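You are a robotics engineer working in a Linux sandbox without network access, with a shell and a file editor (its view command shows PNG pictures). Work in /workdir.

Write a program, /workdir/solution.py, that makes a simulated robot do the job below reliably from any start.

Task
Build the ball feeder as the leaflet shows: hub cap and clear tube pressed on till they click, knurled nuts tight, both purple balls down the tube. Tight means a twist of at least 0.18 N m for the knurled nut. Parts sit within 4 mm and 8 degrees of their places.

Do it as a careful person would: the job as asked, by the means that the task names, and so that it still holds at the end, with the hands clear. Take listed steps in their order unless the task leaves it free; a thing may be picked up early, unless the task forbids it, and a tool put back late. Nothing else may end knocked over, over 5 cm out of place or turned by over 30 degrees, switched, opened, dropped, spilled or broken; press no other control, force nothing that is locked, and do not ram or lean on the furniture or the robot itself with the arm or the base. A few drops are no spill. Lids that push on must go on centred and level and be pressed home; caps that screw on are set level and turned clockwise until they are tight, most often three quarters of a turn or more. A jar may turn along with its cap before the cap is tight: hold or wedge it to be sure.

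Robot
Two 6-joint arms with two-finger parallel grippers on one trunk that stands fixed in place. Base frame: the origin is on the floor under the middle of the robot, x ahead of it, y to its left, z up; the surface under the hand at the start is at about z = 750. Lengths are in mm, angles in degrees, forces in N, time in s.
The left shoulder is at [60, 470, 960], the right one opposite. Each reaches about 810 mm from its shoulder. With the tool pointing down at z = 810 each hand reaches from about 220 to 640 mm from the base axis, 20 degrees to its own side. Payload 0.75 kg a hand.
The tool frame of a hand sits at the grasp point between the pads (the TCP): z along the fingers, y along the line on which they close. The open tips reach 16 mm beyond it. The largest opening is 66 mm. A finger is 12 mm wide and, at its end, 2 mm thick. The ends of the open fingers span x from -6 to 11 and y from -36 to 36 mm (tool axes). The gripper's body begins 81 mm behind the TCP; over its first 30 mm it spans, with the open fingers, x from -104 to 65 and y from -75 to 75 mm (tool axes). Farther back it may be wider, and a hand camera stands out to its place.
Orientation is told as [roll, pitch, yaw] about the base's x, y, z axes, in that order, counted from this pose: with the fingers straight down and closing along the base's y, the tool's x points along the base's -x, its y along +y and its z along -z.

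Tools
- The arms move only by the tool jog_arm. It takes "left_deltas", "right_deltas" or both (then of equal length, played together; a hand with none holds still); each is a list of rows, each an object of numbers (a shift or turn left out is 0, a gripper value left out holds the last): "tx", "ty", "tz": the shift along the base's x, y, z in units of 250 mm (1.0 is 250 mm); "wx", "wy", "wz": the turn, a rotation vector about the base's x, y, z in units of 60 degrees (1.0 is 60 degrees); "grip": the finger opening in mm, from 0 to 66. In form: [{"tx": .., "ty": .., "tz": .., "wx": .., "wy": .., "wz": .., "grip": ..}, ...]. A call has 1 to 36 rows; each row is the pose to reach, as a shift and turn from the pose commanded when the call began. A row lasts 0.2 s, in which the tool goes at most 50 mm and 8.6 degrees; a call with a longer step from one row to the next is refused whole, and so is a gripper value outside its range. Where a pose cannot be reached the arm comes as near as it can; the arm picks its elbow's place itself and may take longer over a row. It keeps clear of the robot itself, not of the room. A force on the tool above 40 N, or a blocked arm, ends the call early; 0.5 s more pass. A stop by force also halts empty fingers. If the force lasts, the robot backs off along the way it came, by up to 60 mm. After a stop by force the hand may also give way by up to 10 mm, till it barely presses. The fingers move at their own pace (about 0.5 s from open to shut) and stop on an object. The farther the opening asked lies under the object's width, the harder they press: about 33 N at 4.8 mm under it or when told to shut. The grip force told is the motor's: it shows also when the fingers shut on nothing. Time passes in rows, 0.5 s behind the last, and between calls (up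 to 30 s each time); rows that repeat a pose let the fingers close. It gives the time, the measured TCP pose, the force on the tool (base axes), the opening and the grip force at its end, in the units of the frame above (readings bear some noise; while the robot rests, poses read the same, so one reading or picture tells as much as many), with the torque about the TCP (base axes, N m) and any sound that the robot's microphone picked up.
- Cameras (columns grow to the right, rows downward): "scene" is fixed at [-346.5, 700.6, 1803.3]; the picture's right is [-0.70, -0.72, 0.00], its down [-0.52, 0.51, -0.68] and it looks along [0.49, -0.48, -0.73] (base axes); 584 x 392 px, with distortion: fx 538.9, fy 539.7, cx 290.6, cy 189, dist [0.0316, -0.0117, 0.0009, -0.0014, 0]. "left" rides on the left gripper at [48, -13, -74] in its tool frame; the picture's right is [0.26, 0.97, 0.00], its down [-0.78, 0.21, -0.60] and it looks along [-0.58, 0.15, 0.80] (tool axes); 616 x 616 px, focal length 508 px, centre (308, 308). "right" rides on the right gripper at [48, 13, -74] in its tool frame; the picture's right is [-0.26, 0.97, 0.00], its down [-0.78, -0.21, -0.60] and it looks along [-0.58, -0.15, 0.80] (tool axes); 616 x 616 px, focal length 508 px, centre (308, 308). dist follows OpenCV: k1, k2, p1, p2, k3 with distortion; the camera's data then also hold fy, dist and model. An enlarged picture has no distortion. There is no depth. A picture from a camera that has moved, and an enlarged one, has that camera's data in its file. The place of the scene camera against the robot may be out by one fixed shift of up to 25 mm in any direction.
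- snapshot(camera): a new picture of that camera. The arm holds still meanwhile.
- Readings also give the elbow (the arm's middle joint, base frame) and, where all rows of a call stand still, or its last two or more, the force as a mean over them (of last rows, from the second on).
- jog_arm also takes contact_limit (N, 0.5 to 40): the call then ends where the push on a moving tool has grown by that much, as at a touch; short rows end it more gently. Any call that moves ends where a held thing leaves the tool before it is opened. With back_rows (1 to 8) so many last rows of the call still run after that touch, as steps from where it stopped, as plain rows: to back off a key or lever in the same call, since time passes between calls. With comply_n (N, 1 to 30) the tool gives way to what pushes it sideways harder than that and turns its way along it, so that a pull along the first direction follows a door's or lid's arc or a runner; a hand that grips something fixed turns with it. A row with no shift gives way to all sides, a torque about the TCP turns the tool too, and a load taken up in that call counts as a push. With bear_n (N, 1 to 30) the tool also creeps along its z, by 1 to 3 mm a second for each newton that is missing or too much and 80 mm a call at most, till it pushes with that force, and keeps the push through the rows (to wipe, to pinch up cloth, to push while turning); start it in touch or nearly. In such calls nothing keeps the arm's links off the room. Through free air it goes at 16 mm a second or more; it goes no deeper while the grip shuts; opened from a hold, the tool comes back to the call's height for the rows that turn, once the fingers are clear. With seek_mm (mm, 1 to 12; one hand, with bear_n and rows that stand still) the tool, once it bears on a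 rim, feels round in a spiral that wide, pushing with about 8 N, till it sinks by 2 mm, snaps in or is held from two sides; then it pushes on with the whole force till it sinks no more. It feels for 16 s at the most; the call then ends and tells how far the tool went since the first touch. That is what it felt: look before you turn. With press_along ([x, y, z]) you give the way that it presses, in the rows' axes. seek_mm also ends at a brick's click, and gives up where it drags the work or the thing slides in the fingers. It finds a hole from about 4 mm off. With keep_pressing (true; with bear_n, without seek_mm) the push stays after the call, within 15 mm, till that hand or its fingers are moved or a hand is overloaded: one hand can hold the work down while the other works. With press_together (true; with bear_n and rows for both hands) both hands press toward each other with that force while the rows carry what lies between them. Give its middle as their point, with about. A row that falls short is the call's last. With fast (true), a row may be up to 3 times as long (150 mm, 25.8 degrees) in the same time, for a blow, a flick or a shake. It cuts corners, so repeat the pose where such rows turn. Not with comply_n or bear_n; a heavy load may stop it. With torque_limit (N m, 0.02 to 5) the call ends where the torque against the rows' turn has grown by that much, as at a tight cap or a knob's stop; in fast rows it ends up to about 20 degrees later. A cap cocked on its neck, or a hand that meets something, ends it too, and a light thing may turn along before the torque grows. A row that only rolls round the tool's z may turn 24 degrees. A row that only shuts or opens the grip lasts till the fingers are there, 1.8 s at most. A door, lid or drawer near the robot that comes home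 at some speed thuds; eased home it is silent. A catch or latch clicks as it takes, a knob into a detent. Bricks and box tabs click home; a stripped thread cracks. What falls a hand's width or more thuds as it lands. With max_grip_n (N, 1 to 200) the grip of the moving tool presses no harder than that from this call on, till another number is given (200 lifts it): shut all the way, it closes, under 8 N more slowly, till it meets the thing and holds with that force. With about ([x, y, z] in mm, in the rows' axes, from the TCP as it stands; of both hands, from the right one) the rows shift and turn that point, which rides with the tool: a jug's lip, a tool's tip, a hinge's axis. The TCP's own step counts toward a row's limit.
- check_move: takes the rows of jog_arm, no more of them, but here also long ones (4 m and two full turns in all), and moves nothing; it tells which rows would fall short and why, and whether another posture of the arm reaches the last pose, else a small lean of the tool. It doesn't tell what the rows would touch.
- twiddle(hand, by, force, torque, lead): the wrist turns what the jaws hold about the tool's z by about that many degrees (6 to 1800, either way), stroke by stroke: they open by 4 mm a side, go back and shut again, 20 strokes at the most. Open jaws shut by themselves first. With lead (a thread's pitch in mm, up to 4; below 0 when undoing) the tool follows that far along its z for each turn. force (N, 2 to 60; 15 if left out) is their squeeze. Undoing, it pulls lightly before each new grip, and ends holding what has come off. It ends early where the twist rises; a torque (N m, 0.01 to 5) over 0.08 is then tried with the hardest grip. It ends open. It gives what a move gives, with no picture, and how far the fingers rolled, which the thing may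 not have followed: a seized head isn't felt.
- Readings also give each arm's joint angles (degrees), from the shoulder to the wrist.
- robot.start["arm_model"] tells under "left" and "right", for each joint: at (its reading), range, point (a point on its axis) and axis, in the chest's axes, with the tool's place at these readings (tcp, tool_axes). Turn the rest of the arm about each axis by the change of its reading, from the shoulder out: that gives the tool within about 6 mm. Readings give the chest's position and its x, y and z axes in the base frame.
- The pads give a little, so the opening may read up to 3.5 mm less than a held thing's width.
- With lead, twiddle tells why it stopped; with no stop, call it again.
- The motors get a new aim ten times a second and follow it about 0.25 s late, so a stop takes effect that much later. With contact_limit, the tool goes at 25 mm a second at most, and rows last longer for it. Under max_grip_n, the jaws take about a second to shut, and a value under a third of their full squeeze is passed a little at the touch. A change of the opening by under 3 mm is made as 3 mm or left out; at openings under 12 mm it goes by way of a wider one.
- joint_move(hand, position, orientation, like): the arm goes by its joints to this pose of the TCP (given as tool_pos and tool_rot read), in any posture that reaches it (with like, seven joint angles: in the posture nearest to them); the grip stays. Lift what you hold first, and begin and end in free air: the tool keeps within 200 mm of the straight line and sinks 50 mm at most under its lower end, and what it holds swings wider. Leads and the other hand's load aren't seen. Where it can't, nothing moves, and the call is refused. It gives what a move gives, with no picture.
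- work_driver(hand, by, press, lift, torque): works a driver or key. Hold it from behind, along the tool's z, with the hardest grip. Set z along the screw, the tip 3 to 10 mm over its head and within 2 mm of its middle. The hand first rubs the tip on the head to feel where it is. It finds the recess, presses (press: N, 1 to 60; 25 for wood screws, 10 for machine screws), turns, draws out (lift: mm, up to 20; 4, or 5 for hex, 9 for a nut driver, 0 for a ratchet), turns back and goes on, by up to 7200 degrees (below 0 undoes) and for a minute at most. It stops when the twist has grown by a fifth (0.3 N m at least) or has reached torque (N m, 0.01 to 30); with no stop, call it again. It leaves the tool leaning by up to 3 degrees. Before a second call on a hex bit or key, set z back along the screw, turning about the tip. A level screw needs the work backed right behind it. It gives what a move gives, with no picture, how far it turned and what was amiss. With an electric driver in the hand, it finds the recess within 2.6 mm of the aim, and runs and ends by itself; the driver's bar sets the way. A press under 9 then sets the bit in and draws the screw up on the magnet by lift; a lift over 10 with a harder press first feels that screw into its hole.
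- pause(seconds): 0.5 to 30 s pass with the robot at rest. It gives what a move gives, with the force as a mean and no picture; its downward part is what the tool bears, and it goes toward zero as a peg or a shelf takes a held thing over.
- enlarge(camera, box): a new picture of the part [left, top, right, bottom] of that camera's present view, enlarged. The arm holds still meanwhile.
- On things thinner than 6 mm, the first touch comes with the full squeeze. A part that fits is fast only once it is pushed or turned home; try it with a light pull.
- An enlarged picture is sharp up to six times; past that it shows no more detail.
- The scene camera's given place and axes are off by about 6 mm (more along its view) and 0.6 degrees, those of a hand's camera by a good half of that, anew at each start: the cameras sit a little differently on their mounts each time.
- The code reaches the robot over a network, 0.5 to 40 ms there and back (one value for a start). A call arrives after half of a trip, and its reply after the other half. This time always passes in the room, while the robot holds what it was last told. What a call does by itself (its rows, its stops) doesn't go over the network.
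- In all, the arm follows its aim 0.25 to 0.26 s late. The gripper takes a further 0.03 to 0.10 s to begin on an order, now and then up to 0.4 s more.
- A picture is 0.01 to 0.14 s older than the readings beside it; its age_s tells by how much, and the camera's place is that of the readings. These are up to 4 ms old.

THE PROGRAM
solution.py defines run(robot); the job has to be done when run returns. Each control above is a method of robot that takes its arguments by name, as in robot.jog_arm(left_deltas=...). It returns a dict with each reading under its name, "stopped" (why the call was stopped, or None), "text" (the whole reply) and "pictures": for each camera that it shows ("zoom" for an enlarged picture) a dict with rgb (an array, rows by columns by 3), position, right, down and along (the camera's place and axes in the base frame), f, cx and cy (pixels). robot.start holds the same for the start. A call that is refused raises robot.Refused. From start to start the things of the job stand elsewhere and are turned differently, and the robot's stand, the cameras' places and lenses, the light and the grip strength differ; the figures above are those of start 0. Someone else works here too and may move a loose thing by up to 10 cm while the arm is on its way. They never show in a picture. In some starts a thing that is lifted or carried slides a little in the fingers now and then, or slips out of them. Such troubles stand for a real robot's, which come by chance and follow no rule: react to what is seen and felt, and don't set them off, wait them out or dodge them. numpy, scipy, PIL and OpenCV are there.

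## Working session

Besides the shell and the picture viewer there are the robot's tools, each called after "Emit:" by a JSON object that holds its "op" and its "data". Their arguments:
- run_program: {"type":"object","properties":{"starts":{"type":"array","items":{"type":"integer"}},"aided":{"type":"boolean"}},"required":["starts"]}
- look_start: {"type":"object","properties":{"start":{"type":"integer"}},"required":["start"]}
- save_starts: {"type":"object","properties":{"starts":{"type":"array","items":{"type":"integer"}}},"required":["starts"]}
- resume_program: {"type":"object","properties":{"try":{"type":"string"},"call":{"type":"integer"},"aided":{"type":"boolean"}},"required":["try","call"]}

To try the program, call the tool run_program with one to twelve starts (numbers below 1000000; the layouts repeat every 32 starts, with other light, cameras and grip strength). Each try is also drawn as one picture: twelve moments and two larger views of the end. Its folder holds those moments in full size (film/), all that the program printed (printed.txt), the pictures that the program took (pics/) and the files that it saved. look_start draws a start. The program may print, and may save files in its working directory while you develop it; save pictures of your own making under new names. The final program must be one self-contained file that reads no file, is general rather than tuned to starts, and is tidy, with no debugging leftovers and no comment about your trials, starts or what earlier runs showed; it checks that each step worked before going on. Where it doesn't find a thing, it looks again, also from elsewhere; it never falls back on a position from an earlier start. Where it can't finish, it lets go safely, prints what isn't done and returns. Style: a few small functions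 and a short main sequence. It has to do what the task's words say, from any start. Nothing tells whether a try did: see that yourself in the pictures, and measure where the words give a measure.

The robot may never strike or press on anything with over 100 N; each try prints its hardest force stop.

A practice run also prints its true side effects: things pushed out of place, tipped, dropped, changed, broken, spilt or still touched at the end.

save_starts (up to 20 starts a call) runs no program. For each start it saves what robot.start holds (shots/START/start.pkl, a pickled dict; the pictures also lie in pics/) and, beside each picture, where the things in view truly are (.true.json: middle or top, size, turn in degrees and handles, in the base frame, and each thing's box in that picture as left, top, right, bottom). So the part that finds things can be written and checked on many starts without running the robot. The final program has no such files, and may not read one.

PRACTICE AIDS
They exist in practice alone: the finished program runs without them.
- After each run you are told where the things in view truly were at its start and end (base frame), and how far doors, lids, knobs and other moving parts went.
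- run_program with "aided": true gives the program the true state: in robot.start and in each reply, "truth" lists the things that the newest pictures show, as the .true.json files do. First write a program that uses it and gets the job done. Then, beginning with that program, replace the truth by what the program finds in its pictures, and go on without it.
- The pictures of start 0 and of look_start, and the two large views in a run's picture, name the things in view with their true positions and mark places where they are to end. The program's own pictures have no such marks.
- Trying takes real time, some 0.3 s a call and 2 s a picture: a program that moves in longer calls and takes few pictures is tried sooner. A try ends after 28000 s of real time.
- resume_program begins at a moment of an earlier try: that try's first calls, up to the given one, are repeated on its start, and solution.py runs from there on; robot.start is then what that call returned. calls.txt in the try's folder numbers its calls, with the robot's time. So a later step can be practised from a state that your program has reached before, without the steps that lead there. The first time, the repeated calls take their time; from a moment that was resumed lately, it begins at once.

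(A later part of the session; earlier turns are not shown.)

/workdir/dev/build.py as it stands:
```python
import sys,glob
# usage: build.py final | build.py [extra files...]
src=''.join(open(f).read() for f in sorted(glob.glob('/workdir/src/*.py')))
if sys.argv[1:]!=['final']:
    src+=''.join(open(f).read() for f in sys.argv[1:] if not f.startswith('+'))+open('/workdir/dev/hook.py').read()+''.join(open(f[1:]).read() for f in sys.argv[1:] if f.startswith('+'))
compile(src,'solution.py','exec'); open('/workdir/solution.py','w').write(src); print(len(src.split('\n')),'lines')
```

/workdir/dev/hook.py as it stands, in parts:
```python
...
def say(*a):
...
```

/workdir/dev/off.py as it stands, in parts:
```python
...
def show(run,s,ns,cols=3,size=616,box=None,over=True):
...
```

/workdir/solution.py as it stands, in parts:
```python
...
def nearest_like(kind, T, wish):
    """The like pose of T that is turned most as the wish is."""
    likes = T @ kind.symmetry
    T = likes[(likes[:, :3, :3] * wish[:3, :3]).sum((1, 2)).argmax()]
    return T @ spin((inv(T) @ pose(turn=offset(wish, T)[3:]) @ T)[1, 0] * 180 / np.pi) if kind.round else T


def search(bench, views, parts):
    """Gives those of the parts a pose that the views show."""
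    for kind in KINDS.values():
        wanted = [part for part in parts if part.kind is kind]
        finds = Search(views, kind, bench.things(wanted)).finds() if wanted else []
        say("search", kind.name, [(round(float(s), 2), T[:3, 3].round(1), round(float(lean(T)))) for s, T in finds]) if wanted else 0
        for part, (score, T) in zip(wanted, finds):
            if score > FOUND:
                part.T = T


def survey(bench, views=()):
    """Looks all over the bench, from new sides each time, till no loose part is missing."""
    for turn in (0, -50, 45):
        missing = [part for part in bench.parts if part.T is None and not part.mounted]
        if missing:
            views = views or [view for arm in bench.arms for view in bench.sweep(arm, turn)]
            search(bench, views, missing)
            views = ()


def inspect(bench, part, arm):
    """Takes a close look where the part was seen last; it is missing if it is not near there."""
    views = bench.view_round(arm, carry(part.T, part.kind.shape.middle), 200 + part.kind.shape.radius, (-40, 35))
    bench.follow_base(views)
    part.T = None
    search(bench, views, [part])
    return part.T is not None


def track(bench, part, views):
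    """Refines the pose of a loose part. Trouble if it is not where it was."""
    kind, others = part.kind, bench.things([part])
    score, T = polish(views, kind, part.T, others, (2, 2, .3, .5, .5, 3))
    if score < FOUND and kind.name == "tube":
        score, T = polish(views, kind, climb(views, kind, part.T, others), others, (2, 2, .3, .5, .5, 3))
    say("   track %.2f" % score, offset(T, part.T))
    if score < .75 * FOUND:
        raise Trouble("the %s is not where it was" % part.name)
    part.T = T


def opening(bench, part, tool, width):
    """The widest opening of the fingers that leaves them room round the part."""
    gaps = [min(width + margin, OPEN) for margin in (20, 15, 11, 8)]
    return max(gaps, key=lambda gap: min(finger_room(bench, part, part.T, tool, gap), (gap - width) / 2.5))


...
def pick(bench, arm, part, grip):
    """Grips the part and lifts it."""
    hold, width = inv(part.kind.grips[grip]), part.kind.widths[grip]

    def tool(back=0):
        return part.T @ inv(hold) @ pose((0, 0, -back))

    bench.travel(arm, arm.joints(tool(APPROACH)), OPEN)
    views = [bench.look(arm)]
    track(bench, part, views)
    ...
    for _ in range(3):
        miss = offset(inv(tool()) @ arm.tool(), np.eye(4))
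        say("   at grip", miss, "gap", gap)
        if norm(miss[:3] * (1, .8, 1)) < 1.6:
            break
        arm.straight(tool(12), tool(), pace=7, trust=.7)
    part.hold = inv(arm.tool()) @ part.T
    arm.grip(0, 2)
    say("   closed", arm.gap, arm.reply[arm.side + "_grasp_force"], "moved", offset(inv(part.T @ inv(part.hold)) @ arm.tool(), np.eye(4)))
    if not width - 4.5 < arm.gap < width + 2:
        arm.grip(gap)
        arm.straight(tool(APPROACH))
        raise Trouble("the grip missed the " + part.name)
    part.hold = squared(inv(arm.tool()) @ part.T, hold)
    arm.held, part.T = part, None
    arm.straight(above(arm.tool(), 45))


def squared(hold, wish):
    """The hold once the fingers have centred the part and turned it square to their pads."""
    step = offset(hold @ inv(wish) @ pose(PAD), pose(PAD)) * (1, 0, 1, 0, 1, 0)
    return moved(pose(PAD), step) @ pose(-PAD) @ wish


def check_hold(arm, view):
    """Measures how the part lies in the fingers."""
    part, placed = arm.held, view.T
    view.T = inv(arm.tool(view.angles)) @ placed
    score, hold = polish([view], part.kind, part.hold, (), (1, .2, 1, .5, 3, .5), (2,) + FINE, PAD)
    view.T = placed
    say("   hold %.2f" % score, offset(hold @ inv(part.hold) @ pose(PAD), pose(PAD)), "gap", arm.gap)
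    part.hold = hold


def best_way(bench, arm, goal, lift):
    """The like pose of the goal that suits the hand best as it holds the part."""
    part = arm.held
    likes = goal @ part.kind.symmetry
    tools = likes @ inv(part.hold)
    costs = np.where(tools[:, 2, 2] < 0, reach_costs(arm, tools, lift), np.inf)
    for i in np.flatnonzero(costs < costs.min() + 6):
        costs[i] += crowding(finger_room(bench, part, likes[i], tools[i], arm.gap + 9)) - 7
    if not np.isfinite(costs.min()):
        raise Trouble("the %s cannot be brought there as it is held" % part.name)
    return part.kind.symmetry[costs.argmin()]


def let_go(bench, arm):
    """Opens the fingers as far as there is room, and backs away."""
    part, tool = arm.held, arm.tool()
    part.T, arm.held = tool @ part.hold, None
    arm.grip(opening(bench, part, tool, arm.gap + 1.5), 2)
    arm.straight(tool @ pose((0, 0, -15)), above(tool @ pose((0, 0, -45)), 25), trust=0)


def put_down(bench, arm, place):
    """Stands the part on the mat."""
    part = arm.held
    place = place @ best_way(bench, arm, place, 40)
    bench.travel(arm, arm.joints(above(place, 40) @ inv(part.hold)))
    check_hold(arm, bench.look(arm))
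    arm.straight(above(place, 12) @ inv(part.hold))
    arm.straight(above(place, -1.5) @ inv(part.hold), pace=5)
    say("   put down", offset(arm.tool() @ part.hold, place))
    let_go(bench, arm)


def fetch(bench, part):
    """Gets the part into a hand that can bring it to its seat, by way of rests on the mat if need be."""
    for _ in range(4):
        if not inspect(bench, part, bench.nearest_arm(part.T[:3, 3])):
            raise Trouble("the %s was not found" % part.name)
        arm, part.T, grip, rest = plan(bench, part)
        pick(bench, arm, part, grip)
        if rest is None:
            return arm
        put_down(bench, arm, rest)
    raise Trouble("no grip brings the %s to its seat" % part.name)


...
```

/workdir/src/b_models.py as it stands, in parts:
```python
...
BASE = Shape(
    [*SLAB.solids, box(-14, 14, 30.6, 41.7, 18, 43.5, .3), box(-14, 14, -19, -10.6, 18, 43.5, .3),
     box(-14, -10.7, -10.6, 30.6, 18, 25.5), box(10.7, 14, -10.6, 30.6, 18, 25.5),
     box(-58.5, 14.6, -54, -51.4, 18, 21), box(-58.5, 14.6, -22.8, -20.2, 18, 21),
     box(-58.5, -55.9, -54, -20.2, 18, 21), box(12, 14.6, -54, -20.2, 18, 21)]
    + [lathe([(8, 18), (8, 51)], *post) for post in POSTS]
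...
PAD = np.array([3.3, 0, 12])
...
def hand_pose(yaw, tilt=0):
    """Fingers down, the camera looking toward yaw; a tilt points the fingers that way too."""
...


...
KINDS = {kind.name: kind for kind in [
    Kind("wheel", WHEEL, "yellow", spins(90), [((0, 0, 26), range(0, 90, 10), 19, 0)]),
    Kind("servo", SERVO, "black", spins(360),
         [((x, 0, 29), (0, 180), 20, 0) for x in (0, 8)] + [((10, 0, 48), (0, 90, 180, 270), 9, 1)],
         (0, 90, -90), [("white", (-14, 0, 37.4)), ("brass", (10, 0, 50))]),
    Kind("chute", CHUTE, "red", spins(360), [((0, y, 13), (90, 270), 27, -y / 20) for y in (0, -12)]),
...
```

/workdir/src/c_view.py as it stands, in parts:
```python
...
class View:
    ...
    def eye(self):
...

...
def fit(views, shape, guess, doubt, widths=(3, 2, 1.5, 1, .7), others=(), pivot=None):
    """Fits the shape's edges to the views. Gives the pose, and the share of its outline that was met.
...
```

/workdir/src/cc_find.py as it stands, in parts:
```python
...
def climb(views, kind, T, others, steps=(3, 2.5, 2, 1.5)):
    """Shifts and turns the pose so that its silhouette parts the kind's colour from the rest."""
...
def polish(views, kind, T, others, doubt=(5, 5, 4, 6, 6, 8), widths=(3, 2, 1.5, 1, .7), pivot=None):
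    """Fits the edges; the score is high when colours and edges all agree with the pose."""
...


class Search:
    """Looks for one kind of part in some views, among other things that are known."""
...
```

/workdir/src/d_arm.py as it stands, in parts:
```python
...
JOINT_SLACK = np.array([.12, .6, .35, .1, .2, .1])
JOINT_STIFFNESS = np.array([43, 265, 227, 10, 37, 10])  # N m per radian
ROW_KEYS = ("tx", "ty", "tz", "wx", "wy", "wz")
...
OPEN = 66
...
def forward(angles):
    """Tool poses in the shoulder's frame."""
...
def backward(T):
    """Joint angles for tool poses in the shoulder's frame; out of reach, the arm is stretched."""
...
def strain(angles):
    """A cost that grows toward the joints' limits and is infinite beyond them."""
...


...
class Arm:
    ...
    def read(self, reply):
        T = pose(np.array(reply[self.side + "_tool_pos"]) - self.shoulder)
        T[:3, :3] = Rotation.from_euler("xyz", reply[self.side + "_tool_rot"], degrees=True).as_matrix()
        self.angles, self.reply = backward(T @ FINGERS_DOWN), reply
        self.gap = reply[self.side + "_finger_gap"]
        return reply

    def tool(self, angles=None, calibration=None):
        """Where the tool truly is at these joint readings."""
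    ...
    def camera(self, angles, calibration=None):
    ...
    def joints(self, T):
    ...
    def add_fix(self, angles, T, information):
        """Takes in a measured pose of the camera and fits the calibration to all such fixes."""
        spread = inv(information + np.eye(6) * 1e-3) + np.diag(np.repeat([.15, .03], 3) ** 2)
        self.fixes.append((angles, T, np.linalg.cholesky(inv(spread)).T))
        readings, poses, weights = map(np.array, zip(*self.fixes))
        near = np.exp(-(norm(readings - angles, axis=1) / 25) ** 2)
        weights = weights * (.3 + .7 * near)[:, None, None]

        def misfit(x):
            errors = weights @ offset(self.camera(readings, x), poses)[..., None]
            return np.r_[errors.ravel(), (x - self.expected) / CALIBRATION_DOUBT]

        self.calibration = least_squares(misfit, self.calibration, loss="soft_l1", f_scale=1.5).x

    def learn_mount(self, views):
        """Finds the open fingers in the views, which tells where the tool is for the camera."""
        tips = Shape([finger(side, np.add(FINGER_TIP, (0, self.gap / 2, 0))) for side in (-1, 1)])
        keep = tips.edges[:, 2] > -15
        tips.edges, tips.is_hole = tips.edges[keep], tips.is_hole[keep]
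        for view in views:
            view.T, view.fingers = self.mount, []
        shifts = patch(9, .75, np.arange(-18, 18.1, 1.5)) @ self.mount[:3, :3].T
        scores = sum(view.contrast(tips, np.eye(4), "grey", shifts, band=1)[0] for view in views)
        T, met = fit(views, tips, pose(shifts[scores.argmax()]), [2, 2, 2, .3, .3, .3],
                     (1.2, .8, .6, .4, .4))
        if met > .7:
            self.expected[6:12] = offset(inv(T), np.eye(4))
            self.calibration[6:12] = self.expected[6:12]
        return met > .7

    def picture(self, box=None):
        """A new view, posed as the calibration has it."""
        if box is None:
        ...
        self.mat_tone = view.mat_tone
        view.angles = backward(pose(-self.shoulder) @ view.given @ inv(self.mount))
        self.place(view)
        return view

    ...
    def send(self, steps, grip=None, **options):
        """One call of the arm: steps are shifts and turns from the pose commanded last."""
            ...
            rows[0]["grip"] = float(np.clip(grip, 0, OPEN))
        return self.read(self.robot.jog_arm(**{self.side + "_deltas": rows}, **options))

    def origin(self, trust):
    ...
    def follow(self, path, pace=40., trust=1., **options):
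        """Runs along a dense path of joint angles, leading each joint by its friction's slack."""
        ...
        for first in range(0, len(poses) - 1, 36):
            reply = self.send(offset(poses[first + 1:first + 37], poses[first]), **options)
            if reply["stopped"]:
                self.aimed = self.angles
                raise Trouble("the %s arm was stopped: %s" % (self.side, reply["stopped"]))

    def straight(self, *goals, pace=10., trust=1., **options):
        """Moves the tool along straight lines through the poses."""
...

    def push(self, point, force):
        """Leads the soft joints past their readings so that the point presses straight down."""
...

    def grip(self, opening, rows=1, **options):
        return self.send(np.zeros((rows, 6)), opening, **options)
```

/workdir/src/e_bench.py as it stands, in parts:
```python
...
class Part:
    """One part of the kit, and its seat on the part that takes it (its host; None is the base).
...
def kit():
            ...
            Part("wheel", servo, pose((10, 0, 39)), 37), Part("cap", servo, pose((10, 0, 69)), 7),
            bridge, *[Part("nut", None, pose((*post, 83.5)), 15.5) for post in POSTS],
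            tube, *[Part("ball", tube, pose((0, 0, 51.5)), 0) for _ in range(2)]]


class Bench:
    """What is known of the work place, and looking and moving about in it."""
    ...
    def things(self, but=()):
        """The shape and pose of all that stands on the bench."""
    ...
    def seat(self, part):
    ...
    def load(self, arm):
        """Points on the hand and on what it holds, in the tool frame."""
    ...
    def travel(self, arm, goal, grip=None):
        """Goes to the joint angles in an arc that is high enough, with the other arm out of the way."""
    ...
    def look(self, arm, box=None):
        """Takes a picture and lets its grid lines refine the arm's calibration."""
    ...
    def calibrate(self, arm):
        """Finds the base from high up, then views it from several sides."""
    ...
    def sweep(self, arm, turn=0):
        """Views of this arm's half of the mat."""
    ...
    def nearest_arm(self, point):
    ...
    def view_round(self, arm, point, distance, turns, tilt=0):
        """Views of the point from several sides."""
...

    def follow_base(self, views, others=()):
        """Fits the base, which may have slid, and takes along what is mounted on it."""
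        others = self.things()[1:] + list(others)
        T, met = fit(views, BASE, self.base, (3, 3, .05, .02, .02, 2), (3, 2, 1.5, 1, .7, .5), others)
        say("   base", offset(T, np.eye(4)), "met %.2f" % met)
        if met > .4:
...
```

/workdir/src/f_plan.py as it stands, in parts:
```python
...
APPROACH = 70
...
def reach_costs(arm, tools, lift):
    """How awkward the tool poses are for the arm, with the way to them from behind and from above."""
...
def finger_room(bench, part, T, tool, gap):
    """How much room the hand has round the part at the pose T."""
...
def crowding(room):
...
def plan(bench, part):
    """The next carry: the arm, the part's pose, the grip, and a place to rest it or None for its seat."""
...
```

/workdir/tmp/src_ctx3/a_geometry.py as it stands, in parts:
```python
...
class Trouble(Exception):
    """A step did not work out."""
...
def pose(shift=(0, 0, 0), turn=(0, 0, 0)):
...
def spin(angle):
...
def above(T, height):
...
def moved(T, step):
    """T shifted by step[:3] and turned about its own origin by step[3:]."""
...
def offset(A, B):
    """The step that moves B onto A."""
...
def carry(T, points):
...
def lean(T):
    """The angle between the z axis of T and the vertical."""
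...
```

```bash
cd /workdir && python3 - <<'EOF'
import pickle
rec=pickle.load(open('/workdir/runs/011_start0/rec.pkl','rb'))
for n,name,kw,r in rec['calls']:
    if n in (208,207): print(n,name,{k:v for k,v in r.items() if not k.startswith(('right','chest','truth','text'))})
EOF
python3 - <<'EOF'
def sub(f,a,b,n=1):
    s=open(f).read(); assert s.count(a)>=1,(f,a); open(f,'w').write(s.replace(a,b,n))
f='/workdir/src/d_arm.py'
sub(f,'JOINT_STIFFNESS = np.array([43, 265, 227, 10, 37, 10])','JOINT_STIFFNESS = np.array([150, 330, 300, 60, 100, 25])')
sub(f,'''        self.fixes.append((angles, T, np.linalg.cholesky(inv(spread)).T))
        readings,''','''        self.fixes.append((angles, T, np.linalg.cholesky(inv(spread)).T))
        self.recalibrate(angles)

    def recalibrate(self, angles):
        """Fits the calibration to all fixes, most closely to those near these joint angles."""
        readings,''')
sub(f,'Takes in a measured pose of the camera and fits the calibration to all such fixes.','Takes in a measured pose of the camera.')
sub(f,'''            self.calibration[6:12] = self.expected[6:12]
''','''            self.calibration[6:12] = self.expected[6:12]
            self.recalibrate(self.angles)
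''')
sub(f,'''        self.gap = reply[self.side + "_finger_gap"]
''','''        self.gap = reply[self.side + "_finger_gap"]
        self.force = np.array(reply[self.side + "_contact_force"])
        self.torque = np.array(reply[self.side + "_ft_torque"])
''')
s=open(f).read(); i=s.index('    def push(self'); j=s.index('    def grip(self')
s=s[:i]+'''    def lower(self, depth, pace=5.):
        """Commands the tool straight down from where it was aimed, whatever holds it up."""
        self.straight(above(self.tool(self.aimed), -depth), pace=pace, trust=0)

    def nudge(self, step):
        """A small step of the command, with no lead."""
        self.aim_at(self.aimed + self.joints(moved(self.tool(), step)) - self.joints(self.tool()))

    def aim_at(self, angles, rows=1):
        poses = forward(np.linspace(self.aimed, angles, rows + 1))
        self.aimed = angles
        self.send(offset(poses[1:], poses[0]))

    def push(self, point, force):
        """Leads the soft joints on so that the point pushes with about this much more force."""
        local = carry(inv(self.tool()), point)
        shifts = np.array([carry(T, local) - point for T in self.tool(self.angles + .01 * np.eye(6))])
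        torques = shifts @ force / np.radians(.01) / 1000
        self.aim_at(self.aimed + np.degrees(torques / JOINT_STIFFNESS), 3)

    def relax(self):
        """Takes the command back to where the tool is, so that it presses on nothing."""
        self.aimed, self.slack = self.aimed + self.slack, np.zeros(6)
        self.aim_at(self.angles, 3)

'''+s[j:]
s=s.replace('''        return self.read(self.robot.jog_arm(**{self.side + "_deltas": rows}, **options))
''','''        reply = self.read(self.robot.jog_arm(**{self.side + "_deltas": rows}, **options))
        if reply["stopped"]:
            self.aimed = self.angles
            raise Trouble("the %s arm was stopped: %s" % (self.side, reply["stopped"]))
''').replace('''            reply = self.send(offset(poses[first + 1:first + 37], poses[first]), **options)
            if reply["stopped"]:
                self.aimed = self.angles
                raise Trouble("the %s arm was stopped: %s" % (self.side, reply["stopped"]))
''','''            self.send(offset(poses[first + 1:first + 37], poses[first]), **options)
''').replace("        return self.send(np.zeros((rows, 6)), opening, **options)","        self.send(np.zeros((rows, 6)), opening, **options)")
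s=s.replace('''        view.angles = backward(pose(-self.shoulder) @ view.given @ inv(self.mount))
''','''        view.angles = self.angles = backward(pose(-self.shoulder) @ view.given @ inv(self.mount))
''')
open(f,'w').write(s)
f='/workdir/src/e_bench.py'
sub(f,'''    def follow_base(self, views, others=()):
        """Fits the base, which may have slid, and takes along what is mounted on it."""
        others = self.things()[1:] + list(others)
        T, met = fit(views, BASE, self.base, (3, 3, .05, .02, .02, 2), (3, 2, 1.5, 1, .7, .5), others)
''','''    def follow_base(self, views):
        """Fits the base, which may have slid, and takes along what is mounted on it."""
        T, met = fit(views, BASE, self.base, (3, 3, .01, .01, .01, 2), (3, 2, 1.5, 1, .7, .5), self.things()[1:])
''')
sub(f,'''Part("nut", None, pose((*post, 83.5)), 15.5)''','''Part("nut", None, pose((*post, 90)), 9)''')
EOF
cat > src/g_handle.py <<'EOF'


# ---------------------------------------------------------------- finding, picking and placing

FOUND = .4
FINE = (1.5, 1, .7, .5, .4)


def nearest_like(kind, T, wish):
    """The like pose of T that is turned most as the wish is."""
    likes = T @ kind.symmetry
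    T = likes[(likes[:, :3, :3] * wish[:3, :3]).sum((1, 2)).argmax()]
    return T @ spin(offset(inv(T) @ wish, np.eye(4))[5]) if kind.round else T


def search(bench, views, parts):
    """Gives those of the parts a pose that the views show."""
    for kind in KINDS.values():
        wanted = [part for part in parts if part.kind is kind]
        finds = Search(views, kind, bench.things(wanted)).finds() if wanted else []
        say("search", kind.name, *["%.2f %s %.0f |" % (s, T[:3, 3].round(1), lean(T)) for s, T in finds]) if wanted else 0
        for part, (score, T) in zip(wanted, finds):
            if score > FOUND:
                part.T = T


def survey(bench, views=()):
    """Looks all over the bench, from new sides each time, till no loose part is missing."""
    for turn in (0, -50, 45):
        missing = [part for part in bench.parts if part.T is None and not part.mounted]
        if missing:
            views = views or [view for arm in bench.arms for view in bench.sweep(arm, turn)]
            search(bench, views, missing)
            views = ()


def inspect(bench, part, arm):
    """Takes a close look where the part was seen last; it is missing if it is not near there."""
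    views = bench.view_round(arm, carry(part.T, part.kind.shape.middle), 200 + part.kind.shape.radius, (-40, 35))
    part.T = None
    search(bench, views, [part])
    return part.T is not None


def track(bench, part, views):
    """Refines the pose of a loose part. Trouble if it is not where it was."""
    kind, others = part.kind, bench.things([part])
    score, T = polish(views, kind, part.T, others, (2, 2, .3, .5, .5, 3))
    if score < FOUND and kind.name == "tube":
        score, T = polish(views, kind, climb(views, kind, part.T, others), others, (2, 2, .3, .5, .5, 3))
    say("   track %.2f" % score, offset(T, part.T))
    if score < .75 * FOUND:
        raise Trouble("the %s is not where it was" % part.name)
    part.T = T


def opening(bench, part, tool, width):
    """The widest opening of the fingers that leaves them room round the part."""
    gaps = [min(width + margin, OPEN) for margin in (20, 15, 11, 8)]
    return max(gaps, key=lambda gap: min(finger_room(bench, part, part.T, tool, gap), (gap - width) / 2.5))


def line_up(arm, goal, points, tolerance, tries=8):
    """Nudges the tool till the points that ride with it are over their places, and low enough."""
    for _ in range(tries):
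        errors = carry(goal, points) - carry(arm.tool(), points)
        say("   line_up %.2f" % norm(errors[:, :2], axis=1).max(), errors.mean(0), offset(goal, arm.tool())[3:])
        if norm(errors[:, :2], axis=1).max() < tolerance and errors[:, 2].mean() > -2:
            break
        step = offset(goal, arm.tool())
        step[2] = min(.7 * step[2], 0)
        arm.nudge(.8 * step)


def pick(bench, arm, part, grip):
    """Grips the part and lifts it."""
    hold, width = inv(part.kind.grips[grip]), part.kind.widths[grip]

    def tool(back=0):
        return part.T @ inv(hold) @ pose((0, 0, -back))

    bench.travel(arm, arm.joints(tool(APPROACH)), OPEN)
    views = [bench.look(arm)]
    track(bench, part, views)
    arm.straight(tool(30), pace=14)
    views.append(bench.look(arm))
    track(bench, part, views)
    gap = opening(bench, part, tool(), width)
    arm.straight(tool(14), grip=gap)
    arm.straight(above(tool(), 1), pace=6)
    line_up(arm, tool(), [PAD], 1.2, 5)
    before = inv(arm.tool()) @ part.T
    arm.grip(0, 2)
    say("   closed", arm.gap, arm.reply[arm.side + "_grasp_force"], "moved", offset(before @ inv(part.T) @ arm.tool(), np.eye(4)))
    if not width - 4.5 < arm.gap < width + 2:
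        arm.grip(gap)
        arm.straight(tool(APPROACH))
        raise Trouble("the grip missed the " + part.name)
    part.hold = part.grasp = squared(moved(before, offset(inv(arm.tool()) @ part.T, before) / 2), hold)
    arm.held, part.T = part, None
    arm.straight(above(arm.tool(), 45))


def squared(hold, wish):
    """The hold once the fingers have centred the part and turned it square to their pads."""
    step = offset(hold @ inv(wish) @ pose(PAD), pose(PAD)) * (1, 0, 1, 0, 1, 0)
    return moved(pose(PAD), step) @ pose(-PAD) @ wish


def check_hold(arm, view):
    """Measures how the part lies in the fingers."""
    part, placed = arm.held, view.T
    view.T = inv(arm.tool(view.angles)) @ placed
    score, part.hold = polish([view], part.kind, part.grasp, (), (.6, .15, .6, .2, 1.5, .2), (2,) + FINE, PAD)
    view.T = placed
    say("   hold %.2f" % score, offset(part.hold @ inv(part.grasp) @ pose(PAD), pose(PAD)), "gap", arm.gap)


def best_way(bench, arm, goal, lift):
    """The like pose of the goal that suits the hand best as it holds the part."""
    part = arm.held
    likes = goal @ part.kind.symmetry
    tools = likes @ inv(part.hold)
    costs = np.where(tools[:, 2, 2] < 0, reach_costs(arm, tools, lift), np.inf)
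    costs[costs > costs.min() + 6] = np.inf
    for i in np.flatnonzero(np.isfinite(costs)):
        costs[i] += crowding(max(1, finger_room(bench, part, likes[i], tools[i], arm.gap + 9)))
    if not np.isfinite(costs.min()):
        raise Trouble("the %s cannot be brought there as it is held" % part.name)
    return part.kind.symmetry[costs.argmin()]


def let_go(bench, arm):
    """Opens the fingers as far as there is room, and backs away."""
    arm.relax()
    part, tool = arm.held, arm.tool()
    part.T, arm.held = tool @ part.hold, None
    arm.grip(opening(bench, part, tool, arm.gap + 1.5), 2)
    arm.straight(tool @ pose((0, 0, -15)), above(tool @ pose((0, 0, -45)), 25))


def lower_to(arm, goal, excess=9):
    """Lowers the tool till it is down at the goal or has been led that far past what stops it."""
    for _ in range(6):
        height = arm.tool()[2, 3] - goal[2, 3]
        say("   lower", offset(arm.tool(), goal)[:3], "led %.1f" % (arm.tool()[2, 3] - arm.tool(arm.aimed)[2, 3]), arm.force)
        spare = excess - (arm.tool()[2, 3] - arm.tool(arm.aimed)[2, 3])
        if height < 1 or spare < 1:
            break
        arm.lower(min(height + 2.5, spare + 12 * (height > 12)))
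    return arm.tool()[2, 3] - goal[2, 3]


def put_down(bench, arm, place):
    """Stands the part on the mat."""
    part = arm.held
    place = place @ best_way(bench, arm, place, 40)
    bench.travel(arm, arm.joints(above(place, 40) @ inv(part.hold)))
    check_hold(arm, bench.look(arm))
    arm.straight(above(place, 12) @ inv(part.hold))
    arm.aimed = arm.angles
    lower_to(arm, place @ inv(part.hold), 6)
    let_go(bench, arm)


def fetch(bench, part):
    """Gets the part into a hand that can bring it to its seat, by way of rests on the mat if need be."""
    for _ in range(4):
        if not inspect(bench, part, bench.nearest_arm(part.T[:3, 3])):
            raise Trouble("the %s was not found" % part.name)
        arm, part.T, grip, rest = plan(bench, part)
        pick(bench, arm, part, grip)
        if rest is None:
            return arm
        put_down(bench, arm, rest)
    raise Trouble("no grip brings the %s to its seat" % part.name)
EOF
cat > src/h_mount.py <<'EOF'


# ---------------------------------------------------------------- mounting

SPIRAL = [(0, 0)] * 2 + [(.55 * k ** .5 * np.cos(2.4 * k), .55 * k ** .5 * np.sin(2.4 * k)) for k in range(1, 13)]


def feel_in(arm, goal, points):
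    """Slides the part about on what stops it till it sinks below the goal."""
    for x, y in SPIRAL:
        for _ in range(2):
            errors = carry(goal, points) - carry(arm.tool(), points) + (x, y, 0)
            say("   feel", np.round((x, y), 1), errors.mean(0), arm.force)
            if errors[:, 2].mean() > 0:
                return True
            arm.nudge(np.r_[errors.mean(0)[:2], 0, 0, 0, offset(goal, arm.tool())[5]])
    return False


def insert(bench, arm, part):
    """Lines the part up over its seat and lowers it as far as it slides."""
    way = best_way(bench, arm, bench.seat(part), part.entry + 30)

    def tool(height):
        return above(bench.seat(part) @ way, height) @ inv(part.hold)

    bench.travel(arm, arm.joints(tool(part.entry + 30)))
    for attempt in range(3):
        check_hold(arm, bench.look(arm))
        arm.straight(tool(part.entry + 13), pace=7)
        check_hold(arm, bench.look(arm))
        arm.straight(tool(part.entry + 6), pace=5)
        points = carry(part.hold @ inv(way), [(x, 0, 0) for x in (-1, 1)] * (part.kind.shape.high * (not part.kind.round)))
        line_up(arm, tool(part.entry + 4), points, .5)
        arm.aimed = arm.angles
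        inside = part.entry - min(part.entry / 2, 2.5)
        if part.name == "ball" or lower_to(arm, tool(inside - 1)) < 1 or feel_in(arm, tool(inside), points):
            say("   left %.1f" % lower_to(arm, tool(0)))
            return
        arm.straight(tool(part.entry + 25), trust=0)
    raise Trouble("the %s does not go in" % part.name)


def press(arm, point):
    """Presses down on the point harder and harder, till something clicks."""
    for force in (8, 14, 20, 26, 31, 33):
        if "snap" in arm.reply["text"]:
            break
        arm.push(point, .8 * (arm.force * (.5, .5, 1) - (0, 0, force)))
        say("   push", force, arm.tool()[:3, 3], arm.force)


def review(bench, arm, part):
    """Looks at the work from two sides and measures where the part sits."""
    views = bench.view_round(arm, bench.seat(part)[:3, 3] * (.5, .5, .7), 230, (30, -35))
    seat, part.T = bench.seat(part), None
    bench.follow_base(views)
    score, T = polish(views, part.kind, bench.seat(part), bench.things(), (1, 1, 2, 2, 2, 2))
    say("   review %.2f" % score, offset(T, bench.seat(part)))
    part.T, part.mounted = nearest_like(part.kind, T, bench.seat(part)), True
    if part.name == "ball": part.T = None


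def stroke_plan(bench, part):
    """The arm and the tool poses, in clockwise order, that turn the nut farthest in one stroke."""
    yaws, options = np.arange(360, -360, -5), []
    for arm in bench.arms:
        for tilt in range(0, 56, 5):
            tools = np.array([pose(carry(part.T, (0, 0, 10))) @ hand_pose(yaw, tilt) @ pose(-PAD) for yaw in yaws])
            good = strain(arm.joints(tools)) < .9
            good[good] = [finger_room(bench, part, part.T, T, 40) > 1.5 for T in tools[good]]
            good[1:] &= np.abs(np.diff(arm.joints(tools), axis=0)).max(1) < 30
            for run in np.split(np.arange(len(yaws)), np.flatnonzero(~good)):
                if len(run) > 8:
                    options.append((min(len(run), 49) - tilt / 5, arm, tools[run[1:]][max(0, len(run) - 50) // 2:][:49]))
    return max(options, key=lambda option: option[0])[1:]


def tighten(bench, part):
    arm, tools = stroke_plan(bench, part)
    say("stroke", arm.side, len(tools) * 5 - 5, "tilt", 180 - lean(tools[0]))
    bench.travel(arm, arm.joints(tools[0] @ pose((0, 0, -50))), 42)
    bench.look(arm)
    arm.straight(tools[0] @ pose((0, 0, -12)))
    arm.straight(above(tools[0], 1), pace=5)
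    for k in range(12):
        line_up(arm, tools[0], [PAD], 1, 3)
        arm.grip(0, 1, max_grip_n=200)
        say("   gripped", arm.gap, arm.force, arm.torque)
        try:
            arm.follow(arm.joints(tools), torque_limit=.3)
        except Trouble as trouble:
            say("   stop", trouble)
        say("   turned", carry(inv(part.T) @ arm.tool(), PAD), arm.force, arm.torque, "%.2f" % (arm.torque @ arm.tool()[:3, 2]))
        arm.relax()
        arm.grip(42)
        view = bench.look(arm)
        score, T = polish([view], part.kind, part.T, bench.things([part]), (.3, .3, 3, .3, .3, 1))
        say("   nut %.2f" % score, T[:3, 3])
        tools = pose((0, 0, T[2, 3] - part.T[2, 3])) @ tools
        part.T = above(part.T, T[2, 3] - part.T[2, 3])
        now = np.argmin([norm(offset(U, arm.tool())[3:]) for U in tools])
        arm.follow(arm.joints(tools[now::-1]))
    arm.straight(tools[0] @ pose((0, 0, -50)))


def mount(bench, part):
    say("=====", part.name)
    arm = fetch(bench, part)
    insert(bench, arm, part)
    if part.name in ("cap", "tube"):
        press(arm, bench.seat(part)[:3, 3])
    let_go(bench, arm)
    review(bench, arm, part)
    if part.name == "nut":
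        say("=====", "tighten")
        tighten(bench, part)
        review(bench, arm, part)


def run(robot):
    bench = Bench(robot)
    say("bench", bench)
    views = [view for arm in bench.arms for view in bench.calibrate(arm)]
    bench.follow_base(views)
    survey(bench, views)
    for part in bench.parts:
        mount(bench, part)
EOF
python3 dev/build.py
```

```text
207 snapshot {'stopped': None, 'taken': ''}
208 jog_arm {'stopped': None, 'time_s': 368.3, 'left_tool_pos': [382.7, 53.8, 865.4], 'left_tool_rot': [2.3, 3.1, -128.8], 'left_contact_force': [2.7, -1.5, 9.9], 'left_ft_torque': [-0.09, -0.23, -0.08], 'left_finger_gap': 16.9, 'left_grasp_force': 33.4, 'left_joint angles': [53.6, 39.1, 0.0, 68.4, -3.9, 71.0, -74.2], 'left_elbow': [200.0, 279.9, 1155.1], "left joints allow a turn about the tool's z of": [100.0, -250.0], 'heard': 'snap'}
1511 lines
```

Emit:
{"op": "run_program", "data": {"starts": [0,6], "aided": true}}

```text
start 0: the program ran to its end; ended at 964 s after 557 calls; force stops 0; side effects: none; picture: runs/014_start0/film.png
truly, at the start (base frame, mm): servo middle [247.0, 243.0, 795.0], turned 115.0 degrees; ball chute middle [246.0, 1.0, 771.0], turned 82.0 degrees; shelf plate middle [425.0, -160.0, 767.0], turned -90.0 degrees; pocket wheel middle [386.0, 371.0, 772.0], turned 42.0 degrees; tube bridge middle [340.0, -287.0, 771.0], turned -9.0 degrees; purple ball middle [252.0, 109.0, 766.0], turned -154.0 degrees; purple ball middle [226.0, 319.0, 766.0], turned -16.0 degrees; knurled nut middle [258.0, -81.0, 764.0], turned 32.0 degrees; knurled nut middle [371.0, -153.0, 764.0], turned -88.0 degrees; hub cap middle [358.0, -48.0, 764.0], turned -9.0 degrees; clear tube middle [321.0, 200.0, 770.0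], turned 77.0 degrees; feeder base middle [390.0, 60.0, 807.0], turned -90.0 degrees; green work board middle [340.0, 60.0, 757.0], turned -90.0 degrees; ball feeder leaflet middle [572.0, 30.0, 883.0], turned -90.0 degrees; craft stick middle [495.0, -350.0, 751.0], turned -78.0 degrees; green ball middle [539.0, -437.0, 769.0], turned 90.0 degrees
truly, at the end (base frame, mm): ball chute middle [378.0, 3.0, 794.0], turned -72.0 degrees; pocket wheel middle [387.0, 46.0, 832.0], turned 18.0 degrees; tube bridge middle [417.0, 56.0, 834.0], turned -72.0 degrees; purple ball middle [252.0, 109.0, 766.0], turned -154.0 degrees; purple ball middle [226.0, 319.0, 766.0], turned -16.0 degrees; hub cap middle [387.0, 47.0, 855.0], turned -119.0 degrees; clear tube middle [322.0, 204.0, 770.0], turned 84.0 degrees; green work board middle [340.0, 60.0, 757.0], turned -90.0 degrees; feeder base middle [388.0, 45.0, 810.0], turned -72.0 degrees; yellow ball middle [532.0, -456.0, 769.0], turned -90.0 degrees; green ball middle [539.0, -437.0, 769.0], turned 90.0 degrees; red ball middle [550.0, -463.0, 769.0], turned 90.0 degrees; blue ball middle [558.0, -445.0, 769.0], turned 90.0 degrees; ball dish middle [545.0, -450.0, 768.0], turned -90.0 degrees; craft stick middle [495.0, -350.0, 751.0], turned -78.0 degrees; ball feeder leaflet middle [576.0, 29.0, 883.0], turned -91.0 degrees
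truly, parts that move: ctrl key slides from 0 (shut) to 2 (open) mm: -0 at the start, -0 to -0 on the way, -0 at the end; fn key slides from 0 (shut) to 2 (open) mm: -0 at the start, -0 to -0 on the way, -0 at the end; alt key slides from 0 (shut) to 2 (open) mm: -0 at the start, -0 to -0 on the way, -0 at the end; space key slides from 0 (shut) to 2 (open) mm: -0 at the start, -0 to -0 on the way, -0 at the end; Z key slides from 0 (shut) to 2 (open) mm: -0 at the start, -0 to -0 on the way, -0 at the end; left shift key slides from 0 (shut) to 2 (open) mm: -0 at the start, -0 to -0 on the way, -0 at the end; carrying handle turns from 0 (shut) to 90 (open) degrees: 0 at the start, 0 to 0 on the way, 0 at the end

  File "solution.py", line 1507, in run
    try: _run(_Spy(robot))
         ~~~~^^^^^^^^^^^^^
  File "solution.py", line 1471, in run
    mount(bench, part)
    ~~~~~^^^^^^^^^^^^^
  File "solution.py", line 1452, in mount
    arm = fetch(bench, part)
  File "solution.py", line 1339, in fetch
    pick(bench, arm, part, grip)
    ~~~~^^^^^^^^^^^^^^^^^^^^^^^^
  File "solution.py", line 1265, in pick
    raise Trouble("the grip missed the " + part.name)
<run_path>.Trouble: the grip missed the tube

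start 6: the program ran to its end; ended at 70 s after 39 calls; force stops 0; side effects: none; picture: runs/014_start6/film.png
truly, at the start (base frame, mm): servo middle [432.0, 282.0, 795.0], turned 169.0 degrees; ball chute middle [423.0, 45.0, 771.0], turned -20.0 degrees; shelf plate middle [575.0, -260.0, 767.0], turned -90.0 degrees; pocket wheel middle [539.0, 183.0, 772.0], turned -161.0 degrees; tube bridge middle [502.0, -260.0, 774.0], turned -90.0 degrees; purple ball middle [399.0, 114.0, 766.0], turned -98.0 degrees; purple ball middle [551.0, 312.0, 759.0], turned -14.0 degrees; knurled nut middle [503.0, 68.0, 764.0], turned -10.0 degrees; knurled nut middle [366.0, -68.0, 764.0], turned 175.0 degrees; hub cap middle [357.0, 1.0, 760.0], turned 100.0 degrees; clear tube middle [451.0, 111.0, 770.0], turned 35.0 degrees; green work board middle [490.0, -40.0, 757.0], turned -90.0 degrees; feeder base middle [540.0, -40.0, 807.0], turned -90.0 degrees; ball feeder leaflet middle [722.0, -70.0, 883.0], turned -90.0 degrees; craft stick middle [645.0, -450.0, 751.0], turned -78.0 degrees
truly, at the end (base frame, mm): servo middle [432.0, 282.0, 795.0], turned 169.0 degrees; ball chute middle [423.0, 45.0, 771.0], turned -20.0 degrees; shelf plate middle [575.0, -260.0, 767.0], turned -90.0 degrees; pocket wheel middle [539.0, 183.0, 772.0], turned -161.0 degrees; tube bridge middle [502.0, -260.0, 774.0], turned -90.0 degrees; purple ball middle [399.0, 114.0, 766.0], turned -98.0 degrees; purple ball middle [551.0, 312.0, 759.0], turned -14.0 degrees; knurled nut middle [503.0, 68.0, 764.0], turned -10.0 degrees; knurled nut middle [366.0, -68.0, 764.0], turned 175.0 degrees; hub cap middle [357.0, 1.0, 760.0], turned 100.0 degrees; clear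 tube middle [451.0, 111.0, 770.0], turned 35.0 degrees; craft stick middle [645.0, -450.0, 751.0], turned -78.0 degrees; ctrl key middle [715.0, 440.0, 854.0], slid to -0.0 (shut 0.0, open 2.0); fn key middle [727.0, 423.0, 854.0], slid to -0.0 (shut 0.0, open 2.0); green work board middle [490.0, -40.0, 757.0], turned -90.0 degrees; alt key middle [739.0, 406.0, 854.0], slid to -0.0 (shut 0.0, open 2.0)
truly, parts that move: carrying handle turns from 0 (shut) to 90 (open) degrees: 0 at the start, 0 to 0 on the way, 0 at the end; space key slides from 0 (shut) to 2 (open) mm: -0 at the start, -0 to -0 on the way, -0 at the end; ctrl key slides from 0 (shut) to 2 (open) mm: -0 at the start, -0 to -0 on the way, -0 at the end; fn key slides from 0 (shut) to 2 (open) mm: -0 at the start, -0 to -0 on the way, -0 at the end; alt key slides from 0 (shut) to 2 (open) mm: -0 at the start, -0 to -0 on the way, -0 at the end; left shift key slides from 0 (shut) to 2 (open) mm: -0 at the start, -0 to -0 on the way, -0 at the end; Z key slides from 0 (shut) to 2 (open) mm: -0 at the start, -0 to -0 on the way, -0 at the end
Traceback (most recent call last):
  File "solution.py", line 1507, in run
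    try: _run(_Spy(robot))
         ~~~~^^^^^^^^^^^^^
  File "solution.py", line 1471, in run
    mount(bench, part)
    ~~~~~^^^^^^^^^^^^^
  File "solution.py", line 1452, in mount
    arm = fetch(bench, part)
  File "solution.py", line 1337, in fetch
    raise Trouble("the %s was not found" % part.name)
<run_path>.Trouble: the servo was not found
```

```bash
cd /workdir; grep -v "   look" runs/014_start6/log.txt | cut -c1-200 | head -16;  grep -v "   look" runs/014_start0/log.txt | cut -c1-150 | sed 's/  */ /g' | awk '/===== chute/,/===== nut/' | grep -v "track\|search\|closed"
```

```text
  34   43.4    base [ 0.31  0.17  0.02 -0.01  0.   -0.04] met 0.81
  34   43.4 search wheel 0.85 [ -1.1 223.1   0.7] 0 | 0.07 [ -99.3 -390.7   -8. ] 1 |
  34   43.4 search servo 0.49 [-107.8  322.2    0. ] 0 | 0.16 [ -35.6 -169.2   16.5] 90 | 0.10 [ -59.7 -366.4   -7.2] 88 |
  34   43.4 search chute 0.73 [-116.9   85.5    0.2] 1 |
  34   43.4 search shelf 0.86 [  35.  -219.9    8.4] 2 | 0.13 [  54.7 -190.2  -12.1] 0 |
  34   43.4 search bridge 0.75 [ -38.2 -219.8    0.6] 1 |
  34   43.4 search cap 0.86 [-179.7   40.9   -2.9] 32 | 0.38 [-119.7   60.6    3.5] 6 |
  34   43.4 search nut 0.87 [-37.  107.7   0.6] 3 | 0.70 [-174.1  -26.8    0.5] 3 | 0.15 [  44.5 -356.6   -9. ] 3 | 0.08 [  -5.2 -385.4   -9.9] 2 |
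  34   43.4 search ball 0.95 [-141.4  154.     1.5] 1 | 0.89 [ 10.7 351.5  -6.2] 1 |
  34   43.4 search tube 0.82 [-63.6 146.7  13.1] 90 | 0.40 [ 103.8 -370.8   -1.4] 89 | 0.33 [-200.3 -331.7    0. ] 88 |
  34   43.4 ===== servo
  39   70.1 search servo 0.31 [-108.1  322.5    0.4] 0 |
  39   70.1 Traceback (most recent call last):
  File "solution.py", line 1507, in run
    try: _run(_Spy(robot))
         ~~~~^^^^^^^^^^^^^
 86 142.0 ===== chute
 90 147.0 plan chute cost 1.2 [('left', 3, 'tilts', [5, 5], array([-22., -37., 18.]))]
 96 154.2 line_up 0.38 [-0.17 -0.34 -0.48] [ 0.04 -0.09 -0.05]
 100 164.8 hold 0.58 [-0.22 0.05 -0.79 0.07 -0.18 -0.09] gap 25.9
 102 166.6 hold 0.61 [-0.23 0.23 -0.51 0.1 -0.78 -0.13] gap 25.9
 103 167.8 line_up 1.89 [ 1.86 0.08 -0.87] [ 0.11 -0.24 0.14]
 104 168.6 line_up 1.89 [ 1.86 0.08 -1.07] [ 0.11 -0.24 0.14]
 105 169.4 line_up 1.19 [-0.82 0.82 -2.82] [0.2 0.37 0.15]
 106 170.1 line_up 1.88 [-1.26 1.35 -2.53] [ 0.49 0.48 -0.21]
 107 170.8 line_up 0.68 [ 0.61 -0.14 -2.26] [0. 0.06 0.23]
 108 171.6 line_up 1.00 [ 0.85 -0.46 -2.24] [ 0. -0.03 -0.17]
 109 172.3 line_up 0.64 [ 0.6 -0.01 -2.36] [ 0.1 0.07 -0.16]
 110 173.0 line_up 2.07 [-0.41 2. -3.94] [0.4 0.15 0.47]
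 111 173.7 lower [ 0.67 -1.19 10.52] led 0.0 [-2.5 3.9 0. ]
 112 175.7 lower [-0.54 -0.61 -1.41] led -2.9 [-3.1 3.4 8.1]
 112 175.7 lower [-0.54 -0.61 -0.91] led -2.9 [-3.1 3.4 8.1]
 112 175.7 left -0.9
 119 188.3 base [ 0.02 0.05 0. -0.02 0.01 0.02] met 0.76
 119 188.3 review 0.64 [ 0.18 -0. -0.43 1.12 0.12 0.33]
 119 188.3 ===== shelf
 124 197.3 plan shelf cost 4.1 [('right', 4, 'tilts', [10, 10], array([32., 0., 51.]))]
 130 207.8 line_up 0.47 [ 0.22 -0.42 -0.75] [-0.24 -0.06 0.25]
 134 214.2 hold 0.64 [ 0.37 -0.07 0.41 0.03 0.5 -0.02] gap 38.9
 136 215.9 hold 0.65 [ 0.39 -0.07 0.41 0.03 0.5 -0.02] gap 38.9
 137 217.3 line_up 0.51 [-0.29 -0.33 -2.99] [ 0.14 -0.02 0.08]
 138 218.1 line_up 0.81 [0.29 0.68 3.21] [ 0.34 -0.12 0.11]
 139 218.9 line_up 1.03 [0.52 0.67 5. ] [ 0.35 -0.23 0.21]
 140 219.6 line_up 0.18 [ 0.14 -0.1 6. ] [ 0.04 -0. -0.01]
 140 219.6 lower [-0.12 0.11 1.54] led 0.0 [ 6.4 6.9 -0.7]
 141 220.9 lower [ 0.02 0.42 -0.72] led 1.8 [ 0.5 -1. -1.4]
 141 220.9 lower [ 0.02 0.42 43.78] led 1.8 [ 0.5 -1. -1.4]
 142 222.8 lower [ 0.24 0.34 29.87] led 7.1 [1.3 0.8 0.8]
 143 224.4 lower [ 0.33 0.07 16.96] led 8.1 [0.4 0.3 1.1]
 143 224.4 left 17.0
 150 237.6 base [ 0.1 0.1 0.01 -0.02 0.01 0.01] met 0.58
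 150 237.6 review 0.87 [-0.54 -0.34 0.02 0.01 0.37 -0.15]
 150 237.6 ===== wheel
 155 246.5 plan wheel cost 0.0 [('left', 5, 'tilts', [0, 0], array([-0., 0., 57.]))]
 161 254.2 line_up 0.61 [ 0.52 0.32 -1.74] [0.22 0.24 0.05]
 165 260.7 hold 0.70 [-0.22 0.02 0.02 -0.08 0.07 -0.03] gap 18.8
 167 262.2 hold 0.69 [-0.22 0.03 0.03 -0.07 0.08 -0. ] gap 18.8
 168 263.4 line_up 1.65 [ 0.79 -1.43 -2.43] [-0.33 -0.28 -0.05]
 169 264.1 line_up 1.70 [-1.24 1.13 -2.81] [ 0.33 0.21 -0.04]
 170 264.8 line_up 0.95 [-0.44 0.83 -1.93] [ 0.19 0.2 -0.04]
 171 265.6 line_up 1.00 [-0.34 0.93 -1.63] [ 0.19 0.2 -0.04]
 172 266.3 line_up 0.52 [ 0.31 0.28 -1.46] [-0.01 0.11 0.16]
 173 267.0 line_up 0.54 [ 0.37 0.23 -1.48] [-0.08 0.03 0.16]
 174 267.7 line_up 1.54 [ 1.32 0.19 -1.48] [ 0.01 -0.18 0.26]
 175 268.5 line_up 0.73 [ 0.46 0.54 -1.55] [ 0.06 0.05 -0.04]
 176 269.2 lower [-0.21 -0.6 8.24] led 0.0 [ 1.8 -1.4 -0.3]
 177 270.7 lower [ 0.37 -0.82 -1.24] led -0.5 [0. 0.6 1.3]
 177 270.7 lower [ 0.37 -0.82 32.26] led -0.5 [0. 0.6 1.3]
 178 272.6 lower [ 0.89 -0.06 11.36] led 0.1 [ 0.3 -0.3 1.1]
 179 274.0 lower [0.55 0.62 1.97] led -0.4 [ 0.1 -0.9 0.5]
 180 275.1 lower [ 0.94 0.71 -0.05] led 2.1 [ 0.7 -0.9 8.2]
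 180 275.1 left -0.1
 187 284.1 base [ 0.15 -0.01 0.01 -0.02 0.01 0.06] met 0.62
 187 284.1 review 0.81 [ 0.96 0.87 0.51 0.07 -0.23 -0.11]
 187 284.1 ===== cap
 192 293.4 plan cap cost 1.6 [('left', 0, 'tilts', [5, 5], array([-0., -0., 87.]))]
 199 309.2 line_up 1.16 [ 0.98 0.62 -2.83] [0.45 0.1 0.06]
 200 309.9 line_up 1.85 [ 1.49 -1.09 2.61] [-0.47 -0.43 -0.12]
 201 310.6 line_up 0.46 [-0.34 -0.31 2.73] [-0.12 -0.19 -0.19]
 205 321.4 hold 0.86 [-0.34 0.03 -0.1 -0.01 -0.33 -0. ] gap 17.1
 207 323.2 hold 0.85 [-0.35 0.04 -0.11 -0.01 -0.37 -0. ] gap 17.1
 208 325.0 line_up 0.41 [-0.14 0.39 -4.84] [0.58 0.39 0.19]
 209 325.7 line_up 1.76 [ 1.13 -1.35 -0.04] [-0.44 0.06 0.19]
 210 326.4 line_up 0.75 [ 0.75 0.04 -0.12] [-0.16 0.03 0.17]
 211 327.2 line_up 0.64 [ 0.53 0.37 -0.01] [-0.08 0.1 0.16]
 212 327.9 line_up 1.49 [ 1.18 0.91 -0.02] [ 0.05 -0.06 0.16]
 213 328.6 line_up 0.03 [-0.01 0.03 -0.01] [ 0.05 -0.06 -0.04]
 213 328.6 lower [ 0.03 -0.02 7.51] led 0.0 [-1.7 1.3 -0.9]
 214 329.9 lower [ 0.89 -0.84 3.06] led 4.5 [0.4 0.3 2.4]
 215 331.1 lower [ 0.87 -0.85 -1.73] led 4.2 [ 0.1 -0.1 1.2]
 215 331.1 lower [ 0.87 -0.85 1.77] led 4.2 [ 0.1 -0.1 1.2]
 216 332.2 lower [ 1.65 -1.37 1.53] led 8.2 [-0.2 0.3 7.4]
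 216 332.2 left 1.5
 217 333.3 push 8 [ 4.9 0.57 105.84] [-0.2 1.1 9.9]
 218 334.6 jog_arm {} | heard: snap
 218 334.6 push 14 [ 4.7 1.97 104.68] [-1. 2.7 10.1]
 225 344.8 base [ 0.25 -0.06 0.01 -0.02 0.01 0.03] met 0.89
 225 344.8 review 0.85 [ 0.57 -0.07 0.28 0.3 -0.74 -0.2 ]
 225 344.8 ===== bridge
 230 353.2 plan bridge cost 4.5 [('right', 4, 'tilts', [16, 15], array([32., -0., 56.]))]
 236 361.3 line_up 1.14 [-0.2 1.12 -1.07] [ 0.08 0.29 -0.06]
 240 368.6 hold 0.64 [-0.09 -0.06 -0.74 -0.05 0.42 0.21] gap 32.8
 242 370.2 hold 0.66 [-0.08 -0.07 -0.82 -0.07 0.41 0.22] gap 32.8
 243 371.4 line_up 1.43 [-0.53 -1.26 -1.45] [-0.27 -0.15 -0.11]
 244 372.1 line_up 0.33 [-0.13 -0.26 -1.71] [-0.27 -0.05 -0.06]
 244 372.1 lower [0.22 0.09 8.98] led 0.0 [6.5 7.1 0.5]
 245 373.9 lower [-0.71 -0.95 0.51] led 0.5 [-3.3 -3.5 -1.9]
 245 373.9 lower [-0.71 -0.95 40.01] led 0.5 [-3.3 -3.5 -1.9]
 246 375.8 lower [-0.41 -0.55 25.07] led 6.1 [ 1.1 -0.2 1.2]
 247 377.3 lower [-0.76 -0.52 11.67] led 7.6 [0. 0.6 1.6]
 248 378.4 lower [-0.66 -0.7 10.28] led 7.6 [-0.4 0.9 0.8]
 249 379.6 lower [-0.77 -0.49 7.56] led 6.3 [-1.7 -1.7 1. ]
 250 380.7 lower [-0.74 -0.67 4.97] led 6.4 [-1.7 0.8 0.9]
 251 381.8 left 3.1
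 258 395.1 base [ 0.09 0.07 0. -0.02 0.01 0.02] met 0.62
 258 395.1 review 0.73 [ 0.13 0.15 0.26 0.09 -0.1 -0.09]
 258 395.1 ===== nut
```

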